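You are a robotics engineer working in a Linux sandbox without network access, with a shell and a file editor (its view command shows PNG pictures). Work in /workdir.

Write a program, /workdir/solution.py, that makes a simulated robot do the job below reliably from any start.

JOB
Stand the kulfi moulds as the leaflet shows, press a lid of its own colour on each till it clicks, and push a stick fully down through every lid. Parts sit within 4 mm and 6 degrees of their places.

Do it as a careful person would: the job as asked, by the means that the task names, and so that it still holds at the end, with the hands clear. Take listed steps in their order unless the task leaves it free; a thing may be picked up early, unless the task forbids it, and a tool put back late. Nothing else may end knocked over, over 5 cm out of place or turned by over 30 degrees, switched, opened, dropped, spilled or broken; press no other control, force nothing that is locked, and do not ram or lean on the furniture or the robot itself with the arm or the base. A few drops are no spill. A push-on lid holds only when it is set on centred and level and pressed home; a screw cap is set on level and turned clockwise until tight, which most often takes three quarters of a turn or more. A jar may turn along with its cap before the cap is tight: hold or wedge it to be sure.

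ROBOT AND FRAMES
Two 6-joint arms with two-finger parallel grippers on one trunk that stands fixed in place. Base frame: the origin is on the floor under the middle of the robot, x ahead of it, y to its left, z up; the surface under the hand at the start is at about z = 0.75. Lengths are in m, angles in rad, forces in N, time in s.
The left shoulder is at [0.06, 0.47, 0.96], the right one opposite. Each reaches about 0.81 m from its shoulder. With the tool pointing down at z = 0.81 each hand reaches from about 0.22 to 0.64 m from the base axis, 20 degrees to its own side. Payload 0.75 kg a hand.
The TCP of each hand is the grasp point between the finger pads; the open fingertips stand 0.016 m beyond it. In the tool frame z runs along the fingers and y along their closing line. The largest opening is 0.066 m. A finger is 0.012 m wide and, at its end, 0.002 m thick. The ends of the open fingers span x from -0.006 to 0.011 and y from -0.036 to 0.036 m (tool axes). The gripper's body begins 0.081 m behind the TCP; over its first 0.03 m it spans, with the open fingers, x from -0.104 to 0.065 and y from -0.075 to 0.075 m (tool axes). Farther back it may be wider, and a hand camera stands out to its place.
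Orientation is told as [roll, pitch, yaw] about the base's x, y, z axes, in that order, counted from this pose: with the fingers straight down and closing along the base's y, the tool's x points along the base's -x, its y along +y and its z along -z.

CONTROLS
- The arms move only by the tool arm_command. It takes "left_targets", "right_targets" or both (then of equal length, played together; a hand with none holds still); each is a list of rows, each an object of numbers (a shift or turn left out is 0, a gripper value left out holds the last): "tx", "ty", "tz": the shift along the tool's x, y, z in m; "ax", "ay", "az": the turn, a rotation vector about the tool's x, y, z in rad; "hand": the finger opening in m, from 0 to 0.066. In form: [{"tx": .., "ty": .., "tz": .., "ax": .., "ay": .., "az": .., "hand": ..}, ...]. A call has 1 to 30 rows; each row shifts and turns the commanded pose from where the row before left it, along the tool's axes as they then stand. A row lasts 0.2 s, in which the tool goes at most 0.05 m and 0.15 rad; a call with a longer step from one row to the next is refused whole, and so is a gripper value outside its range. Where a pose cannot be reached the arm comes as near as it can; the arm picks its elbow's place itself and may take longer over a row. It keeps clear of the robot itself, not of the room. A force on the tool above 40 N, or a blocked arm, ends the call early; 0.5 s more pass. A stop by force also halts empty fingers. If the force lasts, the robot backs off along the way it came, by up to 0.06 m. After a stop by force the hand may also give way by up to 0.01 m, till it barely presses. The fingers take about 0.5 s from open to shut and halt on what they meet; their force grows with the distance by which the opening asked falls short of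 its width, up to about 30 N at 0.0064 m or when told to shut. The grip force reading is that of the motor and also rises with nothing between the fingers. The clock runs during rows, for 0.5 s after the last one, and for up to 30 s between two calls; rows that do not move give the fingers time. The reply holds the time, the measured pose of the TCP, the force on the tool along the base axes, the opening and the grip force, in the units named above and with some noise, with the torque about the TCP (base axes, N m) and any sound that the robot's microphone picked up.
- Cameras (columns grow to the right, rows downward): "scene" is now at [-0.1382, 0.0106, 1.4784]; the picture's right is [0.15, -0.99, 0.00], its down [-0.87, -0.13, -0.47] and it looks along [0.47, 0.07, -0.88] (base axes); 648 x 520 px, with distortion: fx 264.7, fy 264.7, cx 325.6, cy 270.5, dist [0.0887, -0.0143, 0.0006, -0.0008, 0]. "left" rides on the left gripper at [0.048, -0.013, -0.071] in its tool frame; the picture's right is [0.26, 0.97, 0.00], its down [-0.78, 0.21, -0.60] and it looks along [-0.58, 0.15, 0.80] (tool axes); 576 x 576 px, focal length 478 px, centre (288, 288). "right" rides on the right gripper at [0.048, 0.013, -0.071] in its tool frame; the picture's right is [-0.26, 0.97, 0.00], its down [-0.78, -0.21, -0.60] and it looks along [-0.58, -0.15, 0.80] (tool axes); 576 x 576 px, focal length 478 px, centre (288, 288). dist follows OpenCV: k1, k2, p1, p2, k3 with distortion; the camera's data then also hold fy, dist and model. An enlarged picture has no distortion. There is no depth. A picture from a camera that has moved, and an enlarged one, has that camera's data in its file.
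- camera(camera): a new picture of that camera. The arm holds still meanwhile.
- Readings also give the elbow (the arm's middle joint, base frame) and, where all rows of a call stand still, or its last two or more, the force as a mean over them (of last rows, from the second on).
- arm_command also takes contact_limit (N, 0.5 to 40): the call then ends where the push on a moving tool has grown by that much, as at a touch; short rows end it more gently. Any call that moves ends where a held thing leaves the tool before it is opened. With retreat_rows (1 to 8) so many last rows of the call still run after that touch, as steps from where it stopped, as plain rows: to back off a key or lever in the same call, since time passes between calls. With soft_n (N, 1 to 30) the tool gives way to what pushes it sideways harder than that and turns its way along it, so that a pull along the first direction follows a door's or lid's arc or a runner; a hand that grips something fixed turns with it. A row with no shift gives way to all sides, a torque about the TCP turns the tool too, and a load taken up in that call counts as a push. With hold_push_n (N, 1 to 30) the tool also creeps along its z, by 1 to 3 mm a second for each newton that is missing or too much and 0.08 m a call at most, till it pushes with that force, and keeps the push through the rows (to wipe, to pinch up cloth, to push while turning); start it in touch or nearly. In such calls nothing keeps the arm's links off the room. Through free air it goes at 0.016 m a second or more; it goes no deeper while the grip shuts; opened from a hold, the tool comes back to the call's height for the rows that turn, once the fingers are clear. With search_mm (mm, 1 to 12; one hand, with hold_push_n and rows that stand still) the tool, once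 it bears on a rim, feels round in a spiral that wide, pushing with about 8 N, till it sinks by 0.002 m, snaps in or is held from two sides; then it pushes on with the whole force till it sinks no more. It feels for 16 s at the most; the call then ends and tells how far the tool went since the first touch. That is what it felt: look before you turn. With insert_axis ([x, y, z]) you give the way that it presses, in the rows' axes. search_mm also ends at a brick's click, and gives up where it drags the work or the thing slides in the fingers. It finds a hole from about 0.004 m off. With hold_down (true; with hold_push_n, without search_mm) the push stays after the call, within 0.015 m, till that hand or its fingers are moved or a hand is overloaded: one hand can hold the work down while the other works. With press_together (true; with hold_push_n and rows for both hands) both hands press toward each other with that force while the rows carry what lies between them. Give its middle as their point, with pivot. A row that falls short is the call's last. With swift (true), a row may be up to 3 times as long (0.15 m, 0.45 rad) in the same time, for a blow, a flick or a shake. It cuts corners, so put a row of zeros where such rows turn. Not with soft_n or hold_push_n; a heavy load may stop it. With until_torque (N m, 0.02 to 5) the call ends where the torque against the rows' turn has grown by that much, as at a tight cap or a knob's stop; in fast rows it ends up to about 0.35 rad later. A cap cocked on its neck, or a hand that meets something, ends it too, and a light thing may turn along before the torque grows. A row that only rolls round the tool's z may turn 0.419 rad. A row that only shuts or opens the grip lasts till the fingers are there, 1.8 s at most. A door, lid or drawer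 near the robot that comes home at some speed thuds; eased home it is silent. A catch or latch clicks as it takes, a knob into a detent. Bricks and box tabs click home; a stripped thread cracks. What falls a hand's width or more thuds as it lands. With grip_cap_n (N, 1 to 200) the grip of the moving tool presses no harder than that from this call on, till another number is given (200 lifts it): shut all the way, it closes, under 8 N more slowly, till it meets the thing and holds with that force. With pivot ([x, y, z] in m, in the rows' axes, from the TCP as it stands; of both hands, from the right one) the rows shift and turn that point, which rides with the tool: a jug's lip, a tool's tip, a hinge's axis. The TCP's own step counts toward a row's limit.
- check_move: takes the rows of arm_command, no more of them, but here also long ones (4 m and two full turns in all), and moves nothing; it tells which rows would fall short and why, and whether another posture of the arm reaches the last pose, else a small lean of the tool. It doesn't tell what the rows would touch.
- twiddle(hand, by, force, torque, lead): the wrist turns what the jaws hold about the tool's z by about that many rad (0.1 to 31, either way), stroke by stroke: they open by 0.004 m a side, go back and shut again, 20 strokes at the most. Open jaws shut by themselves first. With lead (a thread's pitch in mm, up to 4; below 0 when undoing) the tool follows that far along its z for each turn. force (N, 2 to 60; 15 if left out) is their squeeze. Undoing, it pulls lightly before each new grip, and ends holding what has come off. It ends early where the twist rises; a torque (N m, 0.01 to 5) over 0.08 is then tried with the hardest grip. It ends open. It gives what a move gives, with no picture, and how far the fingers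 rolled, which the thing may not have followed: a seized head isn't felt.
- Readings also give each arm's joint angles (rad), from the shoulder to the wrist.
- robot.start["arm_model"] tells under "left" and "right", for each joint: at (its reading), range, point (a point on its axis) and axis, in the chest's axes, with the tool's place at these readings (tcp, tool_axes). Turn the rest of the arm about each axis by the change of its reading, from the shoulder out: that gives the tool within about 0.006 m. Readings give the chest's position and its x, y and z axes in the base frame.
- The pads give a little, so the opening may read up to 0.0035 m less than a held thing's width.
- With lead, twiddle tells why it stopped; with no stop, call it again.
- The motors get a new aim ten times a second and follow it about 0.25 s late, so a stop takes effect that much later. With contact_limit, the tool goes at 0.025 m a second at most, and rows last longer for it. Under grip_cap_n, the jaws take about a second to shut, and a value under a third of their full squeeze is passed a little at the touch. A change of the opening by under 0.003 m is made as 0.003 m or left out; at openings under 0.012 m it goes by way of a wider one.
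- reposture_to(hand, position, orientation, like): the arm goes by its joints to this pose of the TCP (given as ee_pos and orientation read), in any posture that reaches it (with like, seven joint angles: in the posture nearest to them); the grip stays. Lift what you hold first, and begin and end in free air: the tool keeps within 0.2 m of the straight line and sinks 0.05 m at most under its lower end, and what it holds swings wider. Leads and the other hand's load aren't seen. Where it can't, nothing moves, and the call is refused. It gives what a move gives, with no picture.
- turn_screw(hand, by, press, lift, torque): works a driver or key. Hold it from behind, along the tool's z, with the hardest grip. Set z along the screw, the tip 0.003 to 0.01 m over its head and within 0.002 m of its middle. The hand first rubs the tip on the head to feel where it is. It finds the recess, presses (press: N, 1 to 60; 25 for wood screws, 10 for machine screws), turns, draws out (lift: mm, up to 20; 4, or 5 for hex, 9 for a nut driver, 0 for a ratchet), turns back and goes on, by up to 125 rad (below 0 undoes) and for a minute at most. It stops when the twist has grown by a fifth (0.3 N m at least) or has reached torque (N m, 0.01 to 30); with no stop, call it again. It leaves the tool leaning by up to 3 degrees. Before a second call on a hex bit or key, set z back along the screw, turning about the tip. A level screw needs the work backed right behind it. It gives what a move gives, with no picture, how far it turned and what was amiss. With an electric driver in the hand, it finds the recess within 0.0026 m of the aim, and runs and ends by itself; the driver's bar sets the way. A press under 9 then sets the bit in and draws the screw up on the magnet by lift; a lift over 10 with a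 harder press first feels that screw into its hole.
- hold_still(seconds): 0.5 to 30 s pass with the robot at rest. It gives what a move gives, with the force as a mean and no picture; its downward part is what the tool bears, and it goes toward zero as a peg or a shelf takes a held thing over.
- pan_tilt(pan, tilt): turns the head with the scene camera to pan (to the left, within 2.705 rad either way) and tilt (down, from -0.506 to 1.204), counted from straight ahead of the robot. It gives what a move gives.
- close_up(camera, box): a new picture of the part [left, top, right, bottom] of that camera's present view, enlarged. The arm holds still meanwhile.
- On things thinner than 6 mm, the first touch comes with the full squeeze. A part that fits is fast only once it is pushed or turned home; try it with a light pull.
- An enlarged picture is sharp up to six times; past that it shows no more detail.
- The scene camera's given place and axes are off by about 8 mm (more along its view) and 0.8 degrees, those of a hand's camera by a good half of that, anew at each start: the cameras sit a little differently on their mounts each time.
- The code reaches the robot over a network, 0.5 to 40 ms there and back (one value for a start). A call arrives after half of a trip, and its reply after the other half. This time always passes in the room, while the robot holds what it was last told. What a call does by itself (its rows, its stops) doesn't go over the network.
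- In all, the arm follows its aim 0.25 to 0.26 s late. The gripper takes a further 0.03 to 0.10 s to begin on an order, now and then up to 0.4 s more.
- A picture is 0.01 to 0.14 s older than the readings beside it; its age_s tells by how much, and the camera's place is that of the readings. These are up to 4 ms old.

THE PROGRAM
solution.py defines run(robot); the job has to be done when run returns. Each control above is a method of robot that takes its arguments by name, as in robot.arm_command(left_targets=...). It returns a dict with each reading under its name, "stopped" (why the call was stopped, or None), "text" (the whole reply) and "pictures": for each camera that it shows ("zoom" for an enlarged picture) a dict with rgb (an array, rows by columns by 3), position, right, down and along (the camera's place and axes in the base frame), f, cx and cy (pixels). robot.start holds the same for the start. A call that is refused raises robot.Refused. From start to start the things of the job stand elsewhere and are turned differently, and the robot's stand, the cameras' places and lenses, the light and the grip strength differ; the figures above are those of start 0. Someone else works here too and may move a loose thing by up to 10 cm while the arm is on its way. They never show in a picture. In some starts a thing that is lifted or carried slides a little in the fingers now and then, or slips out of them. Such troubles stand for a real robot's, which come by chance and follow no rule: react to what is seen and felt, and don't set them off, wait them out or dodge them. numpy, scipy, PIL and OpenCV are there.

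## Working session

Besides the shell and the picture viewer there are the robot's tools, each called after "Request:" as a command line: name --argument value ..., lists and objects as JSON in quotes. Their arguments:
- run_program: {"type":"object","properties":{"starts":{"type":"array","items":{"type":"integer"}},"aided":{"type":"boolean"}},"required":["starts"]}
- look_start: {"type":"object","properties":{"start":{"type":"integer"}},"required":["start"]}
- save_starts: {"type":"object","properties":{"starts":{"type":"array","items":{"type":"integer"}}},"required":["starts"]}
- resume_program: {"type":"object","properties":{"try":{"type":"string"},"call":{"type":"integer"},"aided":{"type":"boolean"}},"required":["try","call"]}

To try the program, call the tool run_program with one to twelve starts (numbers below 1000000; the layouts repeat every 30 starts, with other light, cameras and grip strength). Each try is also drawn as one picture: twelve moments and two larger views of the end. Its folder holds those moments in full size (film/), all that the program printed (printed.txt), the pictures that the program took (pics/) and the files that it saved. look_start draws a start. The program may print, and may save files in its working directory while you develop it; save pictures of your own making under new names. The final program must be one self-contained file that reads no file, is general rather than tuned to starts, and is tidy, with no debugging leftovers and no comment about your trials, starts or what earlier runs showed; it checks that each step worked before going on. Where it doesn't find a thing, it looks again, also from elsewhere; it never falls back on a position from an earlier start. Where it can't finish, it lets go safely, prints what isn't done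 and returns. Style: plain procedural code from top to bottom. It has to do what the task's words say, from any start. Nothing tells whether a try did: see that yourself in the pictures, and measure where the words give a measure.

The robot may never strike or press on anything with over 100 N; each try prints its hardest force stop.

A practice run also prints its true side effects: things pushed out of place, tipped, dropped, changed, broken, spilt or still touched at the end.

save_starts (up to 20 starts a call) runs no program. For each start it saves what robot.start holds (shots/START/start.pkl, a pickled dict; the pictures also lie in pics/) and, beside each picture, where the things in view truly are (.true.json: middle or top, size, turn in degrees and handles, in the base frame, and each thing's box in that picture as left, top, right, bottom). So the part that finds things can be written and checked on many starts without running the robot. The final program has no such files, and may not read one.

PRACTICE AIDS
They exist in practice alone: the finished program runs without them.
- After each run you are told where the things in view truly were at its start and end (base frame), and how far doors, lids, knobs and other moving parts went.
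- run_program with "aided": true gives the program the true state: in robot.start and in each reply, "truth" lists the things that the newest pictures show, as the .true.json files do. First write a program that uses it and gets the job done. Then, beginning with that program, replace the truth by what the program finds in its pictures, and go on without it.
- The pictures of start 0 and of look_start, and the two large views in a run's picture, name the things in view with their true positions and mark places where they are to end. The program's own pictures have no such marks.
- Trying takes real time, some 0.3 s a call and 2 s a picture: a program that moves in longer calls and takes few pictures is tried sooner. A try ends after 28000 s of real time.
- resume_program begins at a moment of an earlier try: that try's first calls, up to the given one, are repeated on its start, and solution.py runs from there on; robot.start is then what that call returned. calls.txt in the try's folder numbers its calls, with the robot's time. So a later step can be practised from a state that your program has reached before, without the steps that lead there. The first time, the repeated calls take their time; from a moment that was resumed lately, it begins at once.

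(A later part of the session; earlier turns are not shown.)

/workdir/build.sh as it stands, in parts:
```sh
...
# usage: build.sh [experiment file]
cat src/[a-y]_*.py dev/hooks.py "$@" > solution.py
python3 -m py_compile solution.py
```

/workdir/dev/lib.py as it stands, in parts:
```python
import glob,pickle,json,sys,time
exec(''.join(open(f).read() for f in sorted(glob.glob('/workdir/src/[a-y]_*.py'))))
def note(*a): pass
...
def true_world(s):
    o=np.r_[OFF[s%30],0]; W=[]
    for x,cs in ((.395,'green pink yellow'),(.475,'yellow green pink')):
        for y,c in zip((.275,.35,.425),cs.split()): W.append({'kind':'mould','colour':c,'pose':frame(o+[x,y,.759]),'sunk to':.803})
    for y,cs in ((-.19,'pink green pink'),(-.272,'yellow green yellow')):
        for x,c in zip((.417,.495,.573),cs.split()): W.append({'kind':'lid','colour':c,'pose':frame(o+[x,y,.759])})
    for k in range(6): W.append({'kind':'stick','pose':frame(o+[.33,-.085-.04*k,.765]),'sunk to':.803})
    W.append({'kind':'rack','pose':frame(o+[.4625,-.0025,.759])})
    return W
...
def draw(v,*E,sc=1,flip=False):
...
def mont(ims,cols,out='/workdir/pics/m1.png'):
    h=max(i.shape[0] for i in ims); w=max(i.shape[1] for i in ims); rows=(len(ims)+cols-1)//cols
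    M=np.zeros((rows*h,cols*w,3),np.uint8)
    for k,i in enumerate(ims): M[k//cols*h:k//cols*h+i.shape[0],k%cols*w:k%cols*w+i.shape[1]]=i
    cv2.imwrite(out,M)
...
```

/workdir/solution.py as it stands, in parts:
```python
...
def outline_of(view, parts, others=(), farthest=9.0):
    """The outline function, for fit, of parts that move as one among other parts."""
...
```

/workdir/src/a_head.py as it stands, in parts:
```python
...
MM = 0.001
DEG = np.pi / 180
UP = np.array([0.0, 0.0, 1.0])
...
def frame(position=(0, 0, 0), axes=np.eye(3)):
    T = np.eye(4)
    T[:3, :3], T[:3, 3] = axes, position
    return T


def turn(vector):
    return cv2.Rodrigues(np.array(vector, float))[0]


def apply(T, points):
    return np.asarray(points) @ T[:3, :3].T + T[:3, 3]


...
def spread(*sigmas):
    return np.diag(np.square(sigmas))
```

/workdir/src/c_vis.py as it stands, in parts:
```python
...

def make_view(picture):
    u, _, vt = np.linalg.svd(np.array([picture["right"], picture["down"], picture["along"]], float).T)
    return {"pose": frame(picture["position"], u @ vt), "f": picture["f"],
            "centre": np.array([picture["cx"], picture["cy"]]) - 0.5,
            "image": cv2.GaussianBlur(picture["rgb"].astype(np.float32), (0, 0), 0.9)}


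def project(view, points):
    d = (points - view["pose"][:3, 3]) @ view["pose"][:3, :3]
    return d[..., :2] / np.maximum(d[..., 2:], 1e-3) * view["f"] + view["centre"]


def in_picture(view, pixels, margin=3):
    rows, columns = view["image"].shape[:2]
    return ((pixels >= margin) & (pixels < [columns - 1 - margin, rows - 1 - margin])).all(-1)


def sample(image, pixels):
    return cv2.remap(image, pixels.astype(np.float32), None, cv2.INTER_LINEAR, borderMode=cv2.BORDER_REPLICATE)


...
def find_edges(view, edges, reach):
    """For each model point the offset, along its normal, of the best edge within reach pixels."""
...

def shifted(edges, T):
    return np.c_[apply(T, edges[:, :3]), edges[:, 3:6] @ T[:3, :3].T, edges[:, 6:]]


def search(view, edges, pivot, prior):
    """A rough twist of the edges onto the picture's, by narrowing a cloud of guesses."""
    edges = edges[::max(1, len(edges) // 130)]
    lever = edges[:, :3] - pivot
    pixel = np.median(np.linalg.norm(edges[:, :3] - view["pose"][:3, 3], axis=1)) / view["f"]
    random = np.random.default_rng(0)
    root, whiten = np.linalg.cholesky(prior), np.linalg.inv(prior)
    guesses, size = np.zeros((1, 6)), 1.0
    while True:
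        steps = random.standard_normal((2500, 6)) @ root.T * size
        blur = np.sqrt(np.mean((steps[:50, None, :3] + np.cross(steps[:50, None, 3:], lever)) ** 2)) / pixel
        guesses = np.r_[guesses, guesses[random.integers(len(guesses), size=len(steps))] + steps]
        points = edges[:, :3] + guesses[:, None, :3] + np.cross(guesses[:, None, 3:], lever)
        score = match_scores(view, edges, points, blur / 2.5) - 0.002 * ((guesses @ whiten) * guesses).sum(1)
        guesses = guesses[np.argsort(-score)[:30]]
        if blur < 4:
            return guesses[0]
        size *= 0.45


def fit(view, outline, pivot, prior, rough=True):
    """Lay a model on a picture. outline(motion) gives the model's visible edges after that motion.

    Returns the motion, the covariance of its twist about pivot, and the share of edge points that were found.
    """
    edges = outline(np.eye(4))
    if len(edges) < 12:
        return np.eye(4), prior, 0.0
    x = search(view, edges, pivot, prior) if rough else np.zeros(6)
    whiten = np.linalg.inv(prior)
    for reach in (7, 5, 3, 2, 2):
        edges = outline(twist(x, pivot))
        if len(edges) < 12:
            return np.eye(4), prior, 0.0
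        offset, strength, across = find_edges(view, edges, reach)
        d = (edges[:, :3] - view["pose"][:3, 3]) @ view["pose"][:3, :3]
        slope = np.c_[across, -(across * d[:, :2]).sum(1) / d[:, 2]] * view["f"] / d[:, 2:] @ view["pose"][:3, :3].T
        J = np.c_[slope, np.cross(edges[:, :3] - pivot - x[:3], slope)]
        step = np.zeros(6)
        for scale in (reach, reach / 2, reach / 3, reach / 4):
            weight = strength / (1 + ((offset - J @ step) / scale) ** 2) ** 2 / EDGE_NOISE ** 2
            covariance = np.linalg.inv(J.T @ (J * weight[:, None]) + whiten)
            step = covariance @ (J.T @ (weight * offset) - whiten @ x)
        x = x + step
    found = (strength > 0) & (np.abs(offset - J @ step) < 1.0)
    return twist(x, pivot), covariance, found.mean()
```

```bash
cd /workdir; cat > src/b_parts.py <<'E'

# ---------------------------------------------------------------- the parts
# A part is a dict with its kind and its pose; the origin lies under its middle and z points up.

BOARD = 0.759       # datum for all heights; the head's camera and both arms are corrected to it
# Round parts: walls as (z0, r0, z1, r1), and rings on a wall and on a top face as (z, r).
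ROUND = {
    "mould": {"height": 0.100, "radius": 0.023,
              "walls": [(0.001, 0.0111, 0.085, 0.023), (0.085, 0.023, 0.099, 0.023)],
              "wall rings": [(0.0833, 0.0228), (0.0634, 0.0201), (0.0, 0.011)], "top rings": [(0.100, 0.0224)]},
    "lid": {"height": 0.014, "radius": 0.0263,
            "walls": [(0.001, 0.0263, 0.013, 0.0263)],
            "wall rings": [(0.0, 0.0263)], "top rings": [(0.014, 0.0263), (0.020, 0.0081), (0.020, 0.0055)]},
    "stick": {"height": 0.135, "radius": 0.00275,
              "walls": [(0.003, 0.00275, 0.132, 0.00275)],
              "wall rings": [(0.0003, 0.0018)] * 3, "top rings": [(0.135, 0.0016)]},
}
# Boxes: half length, half width and height.
BOXES = {"rack": (0.082, 0.125, 0.060), "mould block": (0.075, 0.115, 0.040), "stick block": (0.029, 0.121, 0.040),
         "leaflet": (0.072, 0.211, 0.264)}
# The rack's holes and the leaflet's discs, in the order of the leaflet's steps: left to right, far before near.
HOLES = np.array([[x, y, 0] for y in (0.078, 0, -0.078) for x in (0.039, -0.039)])
DISCS = np.array([[x, y, 0] for y in (-0.1225, -0.1508, -0.1791) for x in (0.0800, 0.0517)])
CARD = frame((-0.072, 0, 0), turn([0, -61.4 * DEG, 0]))
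SOCKETS = np.array([[0, y, 0.006] for y in np.linspace(0.1, -0.1, 6)])
# How high each part's foot stands above the board when it is home, and the height of the lid's boss.
HOME = {"mould": 0.003, "lid": 0.091, "stick": 0.023}
BOSS = 0.020
HUES = {"green": 110, "yellow": 46, "pink": 338}


def part_height(part):
    return BOXES[part["kind"]][2] if part["kind"] in BOXES else ROUND[part["kind"]]["height"]


def arc(centre, radius, middle=0.0, half=np.pi, bright=0):
    """Edge points on a level circle; a row holds the point, the tangent and whether it is a thin bright line."""
    count = max(2, int(half * np.sqrt(radius) * 100))
    a = middle + half * ((np.arange(count) + 0.5) * 2 / count - 1)
    zero = np.zeros(count)
    return np.c_[centre + radius * np.c_[np.cos(a), np.sin(a), zero], -np.sin(a), np.cos(a), zero, zero + bright]


def line(start, end, step=0.003):
    start, way = np.array(start), np.subtract(end, start)
    count = max(2, int(np.linalg.norm(way) / step))
    share = (np.arange(count)[:, None] + 0.5) / count
    return np.c_[start + share * way, np.tile(way / np.linalg.norm(way), (count, 1)), np.zeros(count)]


def shifted(edges, T):
    return np.c_[apply(T, edges[:, :3]), edges[:, 3:6] @ T[:3, :3].T, edges[:, 6:]]


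def box_edges(kind):
    length, width, top = BOXES[kind]
    if kind == "leaflet":
        corners = np.array([[0.3, width, 0], [0, width, 0], [0, -width, 0], [0.3, -width, 0]])
        edges = [line(corners[k - 1], corners[k], 0.01) for k in range(4)] + [arc(disc, 0.0096)[::2] for disc in DISCS]
        return shifted(np.concatenate(edges), CARD)
    corners = np.array([[1, 1, 1], [-1, 1, 1], [-1, -1, 1], [1, -1, 1]]) * [length, width, top]
    edges = [line(corners[k - 1], corners[k], 0.007) for k in range(4)]
    if kind == "rack":
        edges += [arc(hole + UP * top, 0.0206) for hole in HOLES]
    return np.concatenate(edges)


def shape_edges(kind, eye):
    """The edges of a part in its own frame, as they show from eye."""
    if kind in BOXES:
        return box_edges(kind)
    shape, edges = ROUND[kind], []
    bearing, distance = np.arctan2(eye[1], eye[0]), np.hypot(eye[0], eye[1])
    for z0, r0, z1, r1 in shape["walls"]:
        half = np.arccos(np.clip((r0 + (r1 - r0) * (eye[2] - z0) / (z1 - z0)) / distance, -1, 1))
        for a in (bearing - half, bearing + half):
            edges.append(line([r0 * np.cos(a), r0 * np.sin(a), z0], [r1 * np.cos(a), r1 * np.sin(a), z1]))
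    half = np.arccos(min(1, shape["radius"] / distance))
    edges += [arc(UP * z, r, bearing, 0.85 * half) for z, r in shape["wall rings"]]
    for z, r in shape["top rings"]:
        if eye[2] - z > 0.1 * distance:
            edges.append(arc(UP * z, r, bright=kind == "mould"))
        elif r > 0.02:
            edges.append(arc(UP * z, shape["radius"], bearing, half))
    return np.concatenate(edges)


def hidden(points, eye, part):
    """Which points the part hides from eye."""
    into = np.linalg.inv(part["pose"])
    points = apply(into, points)
    ray = apply(into, eye) - points + 1e-9
    if part["kind"] == "leaflet":
        return np.zeros(len(points), bool)
    if part["kind"] in BOXES:
        size = np.array(BOXES[part["kind"]]) + MM
        shares = np.sort([(size - points) / ray, (size * [-1, -1, 0] - points) / ray], axis=0)
        return np.maximum(shares[0].max(1), 0) < np.minimum(shares[1].min(1), 1)
    shape = ROUND[part["kind"]]
    ends = np.sort(np.clip((np.array([[-MM, shape["height"] + MM]]) - points[:, 2:]) / ray[:, 2:], 0, 1), axis=1)
    share = np.clip(-(points[:, :2] * ray[:, :2]).sum(1) / (ray[:, :2] ** 2).sum(1), ends[:, 0], ends[:, 1])
    nearest = points + share[:, None] * ray
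    radius = np.interp(nearest[:, 2], shape["walls"][0][0::2], shape["walls"][0][1::2])
    return (ends[:, 1] > ends[:, 0]) & (np.hypot(nearest[:, 0], nearest[:, 1]) < radius + 1.5 * MM)

E
python3 - <<'E'
s=open('/workdir/src/c_vis.py').read()
a=s.index('def shifted'); b=s.index('def search')
s=s[:a]+'''def outline_of(view, parts, others=()):
    """For fit: a function that gives the visible edges of parts that have moved as one among the others."""
    def outline(motion):
        eye = apply(np.linalg.inv(motion), view["pose"][:3, 3])
        owned = [shifted(shape_edges(part["kind"], apply(np.linalg.inv(part["pose"]), eye)), part["pose"])
                 for part in parts] + [np.zeros((0, 7))]
        owner = np.concatenate([np.full(len(edges), k) for k, edges in enumerate(owned)])
        edges = np.concatenate(owned)
        keep = np.ones(len(edges), bool)
        for k, part in enumerate(parts):
            keep &= (owner == k) | ~hidden(edges[:, :3], eye, part)
        edges = shifted(edges[keep], motion)
        keep = in_picture(view, project(view, edges[:, :3]))
        for part in others:
            keep &= ~hidden(edges[:, :3], view["pose"][:3, 3], part)
        column, row = project(view, edges[keep, :3]).astype(int).T
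        return edges[keep][view["mask"][row, column] == 0]
    return outline


'''+s[b:]
s=s.replace('''"image": cv2.GaussianBlur(picture["rgb"].astype(np.float32), (0, 0), 0.9)}''','''"image": cv2.GaussianBlur(picture["rgb"].astype(np.float32), (0, 0), 0.9),
            "mask": np.zeros(picture["rgb"].shape[:2], np.uint8)}''')
s=s.replace('EDGE_NOISE ** 2','EDGE_NOISE ** 2').replace('''
def make_view''','''
EDGE_NOISE = 1.5    # pixels


def make_view''',1)
s+='''
def colour_at(view, points):
    """The name of the colour at those points, or None if it is too pale."""
    pixels = project(view, points)
    rgb = np.median(sample(view["image"], pixels[None])[0], axis=0)
    hue, saturation, _ = cv2.cvtColor(rgb[None, None] / 255, cv2.COLOR_RGB2HSV)[0, 0]
    note('colour', float(hue), float(saturation))
    return min(HUES, key=lambda name: abs((hue - HUES[name] + 180) % 360 - 180)) if saturation > 0.1 else None

'''
open('/workdir/src/c_vis.py','w').write(s)
for f in ('dev/lib.py','dev/hooks.py'):
    s=open('/workdir/'+f).read().replace(",'sunk to':.803","").replace("    W.append({'kind':'rack'","    for k,p in (('mould block',(.435,.35)),('stick block',(.33,-.185)),('leaflet',(.725,.094))): W.append({'kind':k,'pose':frame(o+[*p,.759])})\n    W.append({'kind':'rack'")
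    open('/workdir/'+f,'w').write(s)
E
cat > dev/t8.py <<'E'
from lib import *
import lib
VV=pickle.load(open('/tmp/VV.pkl','rb')); W=true_world(0)
for s in VV:
  for v in VV[s]: v['mask']=np.zeros(v['image'].shape[:2],np.uint8)
def opt(names,x0,setf,views,part):
  x=np.array(x0,float)
  def score():
    setf(x); t=0
    for v in views:
      e=outline_of(v,[part],[p for p in W if p is not part])(np.eye(4)); o,s,_=find_edges(v,e,5); t+=(s*(np.exp(-o*o/2/.7**2)+.5*np.exp(-o*o/2/2.5**2))).mean()
    return t/len(views)/1.5
  b=score()
  for st in (1,.5,.5,.25,.25,.1):
    for k in range(len(x)):
      for sg in (1,-1):
        while True:
          x[k]+=sg*st; c=score()
          if c>b: b=c
          else: x[k]-=sg*st; break
  setf(x); print(part['kind'],round(b,2),dict(zip(names.split(),np.round(x,1).tolist())))
for p,i in ((W[-4],2),(W[-3],1)):
  def setf(x): BOXES[p['kind']]=tuple(x/1000)
  opt('l w h',np.array(BOXES[p['kind']])*1000,setf,[VV[s][i] for s in VV],p)
p=W[-2]
def setf(x):
  p['pose']=frame([x[0]/1e3,x[1]/1e3,.759]); BOXES['leaflet']=(.072,x[2]/1e3,.264); lib.CARD[:]=frame((-0.072,0,0),turn([0,-x[3]*DEG/5,0]))
  lib.DISCS[:]=np.array([[a,b,0] for b in (x[4]+x[6],x[4],x[4]-x[6]) for a in (x[5]+x[6]/2,x[5]-x[6]/2)])/1000
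opt('x y w ang5 dy dx pitch',[725,94,211,307,-150.8,65.8,28.3],setf,[VV[s][3] for s in VV],p)
mont([draw(VV[s][i],outline_of(VV[s][i],W)(np.eye(4)),sc=.8) for s,i in ((5,1),(5,2),(28,3))],3)
E
cd dev; python3 t8.py
```

```text
mould block 0.57 {'l': 71.4, 'w': 113.6, 'h': 40.0}
stick block 0.82 {'l': 30.0, 'w': 120.2, 'h': 41.2}
leaflet 0.72 {'x': 725.2, 'y': 94.4, 'w': 209.8, 'ang5': 309.8, 'dy': -151.2, 'dx': 65.2, 'pitch': 28.4}
```

View /workdir/pics/m1.png

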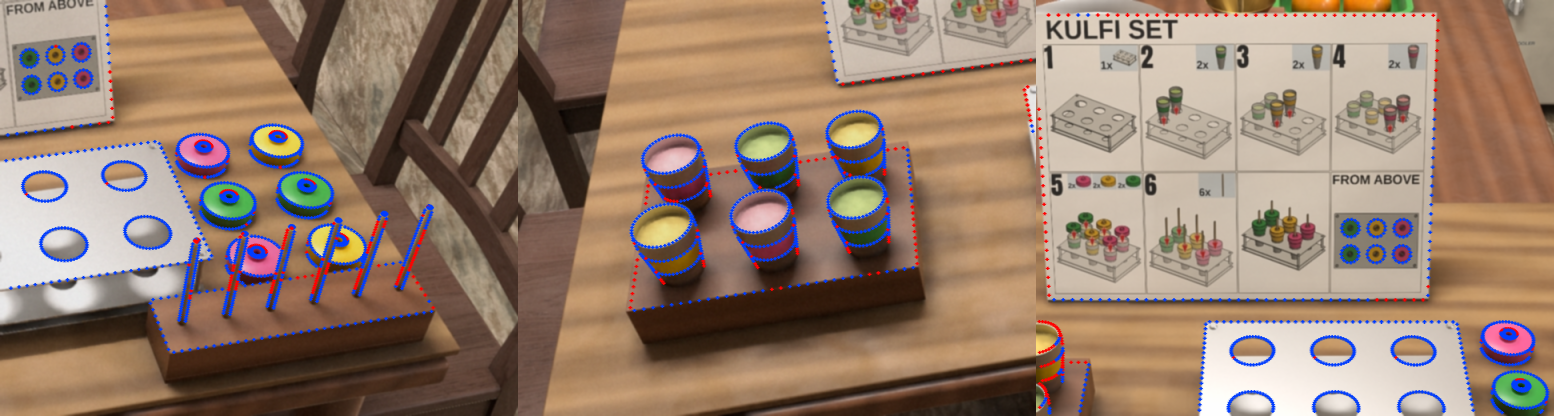

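```bash
cd /workdir/dev; python3 - <<'E'
s=open('t8.py').read()
s=s[:s.index('for p,i in')]+'''
for p,i,c in ((W[-4],2,(435,350)),(W[-3],1,(330,-185))):
  def setf(x): BOXES[p['kind']]=tuple(x[:3]/1000); p['pose']=frame([x[3]/1e3,x[4]/1e3,.759])
  for h in (41,42,43,44): opt('l w h x y',[*np.array(BOXES[p['kind']][:2])*1000,h,*c] if i==1 else [75,115,h,*c],setf,[VV[s][i] for s in VV],p)
p=W[-2]
def setf(x):
  BOXES['leaflet']=(.072,x[0]/1e3,.264); lib.CARD[:]=frame((-0.072,0,0),turn([0,-x[1]*DEG/5,0]))
  lib.DISCS[:]=np.array([[a,b,0] for b in (x[2]+x[4],x[2],x[2]-x[4]) for a in (x[3]+x[4]/2,x[3]-x[4]/2)])/1000
for it in range(3):
  for s in VV:
    v=VV[s][3]; M,C,q=fit(v,outline_of(v,[p]),p['pose'][:3,3],spread(.004,.004,.002,.005,.005,.01)); v['pose']=np.linalg.inv(M)@v['pose']; print(q,end=' ')
  opt('w ang5 dy dx pitch',[210.5,310,-151.2,65.2,28.4],setf,[VV[s][3] for s in VV],p)
'''
open('t8b.py','w').write(s)
E
python3 t8b.py
```

```text
mould block 0.6 {'l': 72.1, 'w': 113.9, 'h': 41.0, 'x': 435.0, 'y': 350.0}
mould block 0.72 {'l': 73.0, 'w': 115.2, 'h': 42.4, 'x': 434.6, 'y': 351.0}
mould block 0.86 {'l': 74.8, 'w': 114.8, 'h': 45.0, 'x': 434.5, 'y': 350.0}
mould block 0.86 {'l': 74.9, 'w': 114.8, 'h': 45.2, 'x': 434.2, 'y': 349.8}
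stick block 0.83 {'l': 30.1, 'w': 120.2, 'h': 41.2, 'x': 330.0, 'y': -185.2}
stick block 0.83 {'l': 30.1, 'w': 120.2, 'h': 41.2, 'x': 330.0, 'y': -185.2}
stick block 0.68 {'l': 30.8, 'w': 120.2, 'h': 42.0, 'x': 330.1, 'y': -185.0}
stick block 0.83 {'l': 30.0, 'w': 120.2, 'h': 41.2, 'x': 330.0, 'y': -185.2}
0.74375 0.6596858638743456 0.6425339366515838 leaflet 0.72 {'w': 210.6, 'ang5': 304.1, 'dy': -151.4, 'dx': 65.2, 'pitch': 28.5}
0.875 0.806282722513089 0.7828054298642534 leaflet 0.81 {'w': 210.6, 'ang5': 302.6, 'dy': -151.4, 'dx': 64.6, 'pitch': 28.6}
0.98125 0.8429319371727748 0.8190045248868778 leaflet 0.83 {'w': 210.5, 'ang5': 302.9, 'dy': -151.4, 'dx': 64.4, 'pitch': 28.6}
```

```bash
cd /workdir && ls -la . src dev && cat build.sh && cat src/a_head.py src/b_parts.py
```

```text
.:
total 88
drwxr-xr-x  9 agent agent  4096 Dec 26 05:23 .
drwxr-xr-x 22 root  root   4096 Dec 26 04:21 ..
drwxr-xr-x  2 agent agent  4096 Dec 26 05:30 __pycache__
-rwxr-xr-x  1 agent agent   133 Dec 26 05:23 build.sh
drwxr-xr-x  2 agent agent  4096 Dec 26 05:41 dev
drwxr-xr-x  2 agent agent  4096 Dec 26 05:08 pics
drwxr-xr-x 33 agent agent  4096 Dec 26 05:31 runs
drwxr-xr-x 42 agent agent  4096 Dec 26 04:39 shots
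-rw-r--r--  1 agent agent 44667 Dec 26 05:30 solution.py
drwxr-xr-x  2 agent agent  4096 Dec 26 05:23 src
drwxr-xr-x  3 agent agent  4096 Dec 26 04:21 start0
-rw-r--r--  1 agent agent   733 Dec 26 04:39 tab.py

dev:
total 100
drwxr-xr-x 2 agent agent 4096 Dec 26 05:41 .
drwxr-xr-x 9 agent agent 4096 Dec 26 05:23 ..
-rw-r--r-- 1 agent agent 1731 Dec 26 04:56 an1.py
-rw-r--r-- 1 agent agent 1368 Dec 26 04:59 an2.py
-rw-r--r-- 1 agent agent  986 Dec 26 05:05 an3.py
-rw-r--r-- 1 agent agent 1971 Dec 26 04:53 base.py
-rw-r--r-- 1 agent agent 2196 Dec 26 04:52 geo0.py
-rw-r--r-- 1 agent agent 2565 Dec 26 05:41 hooks.py
-rw-r--r-- 1 agent agent 1319 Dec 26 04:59 kin0.py
-rw-r--r-- 1 agent agent 2622 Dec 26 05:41 lib.py
-rw-r--r-- 1 agent agent  585 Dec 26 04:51 mont.py
-rw-r--r-- 1 agent agent  902 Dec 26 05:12 t1.py
-rw-r--r-- 1 agent agent 2180 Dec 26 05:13 t2.py
-rw-r--r-- 1 agent agent 2772 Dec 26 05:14 t3.py
-rw-r--r-- 1 agent agent  951 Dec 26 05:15 t4.py
-rw-r--r-- 1 agent agent  841 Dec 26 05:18 t5.py
-rw-r--r-- 1 agent agent  358 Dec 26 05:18 t5b.py
-rw-r--r-- 1 agent agent 1741 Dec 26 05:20 t6.py
-rw-r--r-- 1 agent agent 1598 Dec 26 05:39 t7.py
-rw-r--r-- 1 agent agent 1384 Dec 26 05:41 t8.py
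-rw-r--r-- 1 agent agent 1566 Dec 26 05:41 t8b.py
-rw-r--r-- 1 agent agent 3223 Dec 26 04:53 vis0.py
-rw-r--r-- 1 agent agent 3532 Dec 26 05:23 x1.py
-rw-r--r-- 1 agent agent 4303 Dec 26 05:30 x2.py

src:
total 64
drwxr-xr-x 2 agent agent 4096 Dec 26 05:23 .
drwxr-xr-x 9 agent agent 4096 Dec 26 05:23 ..
-rw-r--r-- 1 agent agent  832 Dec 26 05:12 a_head.py
-rw-r--r-- 1 agent agent 5467 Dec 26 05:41 b_parts.py
-rw-r--r-- 1 agent agent 8122 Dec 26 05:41 c_vis.py
-rw-r--r-- 1 agent agent 8837 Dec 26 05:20 d_arm.py
-rw-r--r-- 1 agent agent 5595 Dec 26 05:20 e_room.py
-rw-r--r-- 1 agent agent 6258 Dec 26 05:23 f_look.py
-rw-r--r-- 1 agent agent 1491 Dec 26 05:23 g_plan.py
-rw-r--r-- 1 agent agent 2896 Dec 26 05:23 h_act.py
#!/bin/bash
# usage: build.sh [experiment file]
cat src/[a-y]_*.py dev/hooks.py "$@" > solution.py
python3 -m py_compile solution.py
import cv2
import numpy as np
from scipy.spatial.transform import Rotation

MM = 0.001
DEG = np.pi / 180
UP = np.array([0.0, 0.0, 1.0])


# ---------------------------------------------------------------- frames

def frame(position=(0, 0, 0), axes=np.eye(3)):
    T = np.eye(4)
    T[:3, :3], T[:3, 3] = axes, position
    return T


def turn(vector):
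    return cv2.Rodrigues(np.array(vector, float))[0]


def apply(T, points):
    return np.asarray(points) @ T[:3, :3].T + T[:3, 3]


def twist(x, pivot):
    """The rigid motion with shift x[:3] and rotation vector x[3:] about pivot."""
    R = turn(x[3:])
    return frame(pivot + x[:3] - R @ pivot, R)


def twist_of(T, pivot):
    return np.r_[apply(T, pivot) - pivot, Rotation.from_matrix(T[:3, :3]).as_rotvec()]


def spread(*sigmas):
    return np.diag(np.square(sigmas))


# ---------------------------------------------------------------- the parts
# A part is a dict with its kind and its pose; the origin lies under its middle and z points up.

BOARD = 0.759       # datum for all heights; the head's camera and both arms are corrected to it
# Round parts: walls as (z0, r0, z1, r1), and rings on a wall and on a top face as (z, r).
ROUND = {
    "mould": {"height": 0.100, "radius": 0.023,
              "walls": [(0.001, 0.0111, 0.085, 0.023), (0.085, 0.023, 0.099, 0.023)],
              "wall rings": [(0.0833, 0.0228), (0.0634, 0.0201), (0.0, 0.011)], "top rings": [(0.100, 0.0224)]},
    "lid": {"height": 0.014, "radius": 0.0263,
            "walls": [(0.001, 0.0263, 0.013, 0.0263)],
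            "wall rings": [(0.0, 0.0263)], "top rings": [(0.014, 0.0263), (0.020, 0.0081), (0.020, 0.0055)]},
    "stick": {"height": 0.135, "radius": 0.00275,
              "walls": [(0.003, 0.00275, 0.132, 0.00275)],
              "wall rings": [(0.0003, 0.0018)] * 3, "top rings": [(0.135, 0.0016)]},
}
# Boxes: half length, half width and height.
BOXES = {"rack": (0.082, 0.125, 0.060), "mould block": (0.075, 0.115, 0.040), "stick block": (0.029, 0.121, 0.040),
         "leaflet": (0.072, 0.211, 0.264)}
# The rack's holes and the leaflet's discs, in the order of the leaflet's steps: left to right, far before near.
HOLES = np.array([[x, y, 0] for y in (0.078, 0, -0.078) for x in (0.039, -0.039)])
DISCS = np.array([[x, y, 0] for y in (-0.1225, -0.1508, -0.1791) for x in (0.0800, 0.0517)])
CARD = frame((-0.072, 0, 0), turn([0, -61.4 * DEG, 0]))
SOCKETS = np.array([[0, y, 0.006] for y in np.linspace(0.1, -0.1, 6)])
# How high each part's foot stands above the board when it is home, and the height of the lid's boss.
HOME = {"mould": 0.003, "lid": 0.091, "stick": 0.023}
BOSS = 0.020
HUES = {"green": 110, "yellow": 46, "pink": 338}


def part_height(part):
    return BOXES[part["kind"]][2] if part["kind"] in BOXES else ROUND[part["kind"]]["height"]


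def arc(centre, radius, middle=0.0, half=np.pi, bright=0):
    """Edge points on a level circle; a row holds the point, the tangent and whether it is a thin bright line."""
    count = max(2, int(half * np.sqrt(radius) * 100))
    a = middle + half * ((np.arange(count) + 0.5) * 2 / count - 1)
    zero = np.zeros(count)
    return np.c_[centre + radius * np.c_[np.cos(a), np.sin(a), zero], -np.sin(a), np.cos(a), zero, zero + bright]


def line(start, end, step=0.003):
    start, way = np.array(start), np.subtract(end, start)
    count = max(2, int(np.linalg.norm(way) / step))
    share = (np.arange(count)[:, None] + 0.5) / count
    return np.c_[start + share * way, np.tile(way / np.linalg.norm(way), (count, 1)), np.zeros(count)]


def shifted(edges, T):
    return np.c_[apply(T, edges[:, :3]), edges[:, 3:6] @ T[:3, :3].T, edges[:, 6:]]


def box_edges(kind):
    length, width, top = BOXES[kind]
    if kind == "leaflet":
        corners = np.array([[0.3, width, 0], [0, width, 0], [0, -width, 0], [0.3, -width, 0]])
        edges = [line(corners[k - 1], corners[k], 0.01) for k in range(4)] + [arc(disc, 0.0096)[::2] for disc in DISCS]
        return shifted(np.concatenate(edges), CARD)
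    corners = np.array([[1, 1, 1], [-1, 1, 1], [-1, -1, 1], [1, -1, 1]]) * [length, width, top]
    edges = [line(corners[k - 1], corners[k], 0.007) for k in range(4)]
    if kind == "rack":
        edges += [arc(hole + UP * top, 0.0206) for hole in HOLES]
    return np.concatenate(edges)


def shape_edges(kind, eye):
    """The edges of a part in its own frame, as they show from eye."""
    if kind in BOXES:
        return box_edges(kind)
    shape, edges = ROUND[kind], []
    bearing, distance = np.arctan2(eye[1], eye[0]), np.hypot(eye[0], eye[1])
    for z0, r0, z1, r1 in shape["walls"]:
        half = np.arccos(np.clip((r0 + (r1 - r0) * (eye[2] - z0) / (z1 - z0)) / distance, -1, 1))
        for a in (bearing - half, bearing + half):
            edges.append(line([r0 * np.cos(a), r0 * np.sin(a), z0], [r1 * np.cos(a), r1 * np.sin(a), z1]))
    half = np.arccos(min(1, shape["radius"] / distance))
    edges += [arc(UP * z, r, bearing, 0.85 * half) for z, r in shape["wall rings"]]
    for z, r in shape["top rings"]:
        if eye[2] - z > 0.1 * distance:
            edges.append(arc(UP * z, r, bright=kind == "mould"))
        elif r > 0.02:
            edges.append(arc(UP * z, shape["radius"], bearing, half))
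    return np.concatenate(edges)


def hidden(points, eye, part):
    """Which points the part hides from eye."""
    into = np.linalg.inv(part["pose"])
    points = apply(into, points)
    ray = apply(into, eye) - points + 1e-9
    if part["kind"] == "leaflet":
        return np.zeros(len(points), bool)
    if part["kind"] in BOXES:
        size = np.array(BOXES[part["kind"]]) + MM
        shares = np.sort([(size - points) / ray, (size * [-1, -1, 0] - points) / ray], axis=0)
        return np.maximum(shares[0].max(1), 0) < np.minimum(shares[1].min(1), 1)
    shape = ROUND[part["kind"]]
    ends = np.sort(np.clip((np.array([[-MM, shape["height"] + MM]]) - points[:, 2:]) / ray[:, 2:], 0, 1), axis=1)
    share = np.clip(-(points[:, :2] * ray[:, :2]).sum(1) / (ray[:, :2] ** 2).sum(1), ends[:, 0], ends[:, 1])
    nearest = points + share[:, None] * ray
    radius = np.interp(nearest[:, 2], shape["walls"][0][0::2], shape["walls"][0][1::2])
    return (ends[:, 1] > ends[:, 0]) & (np.hypot(nearest[:, 0], nearest[:, 1]) < radius + 1.5 * MM)
```

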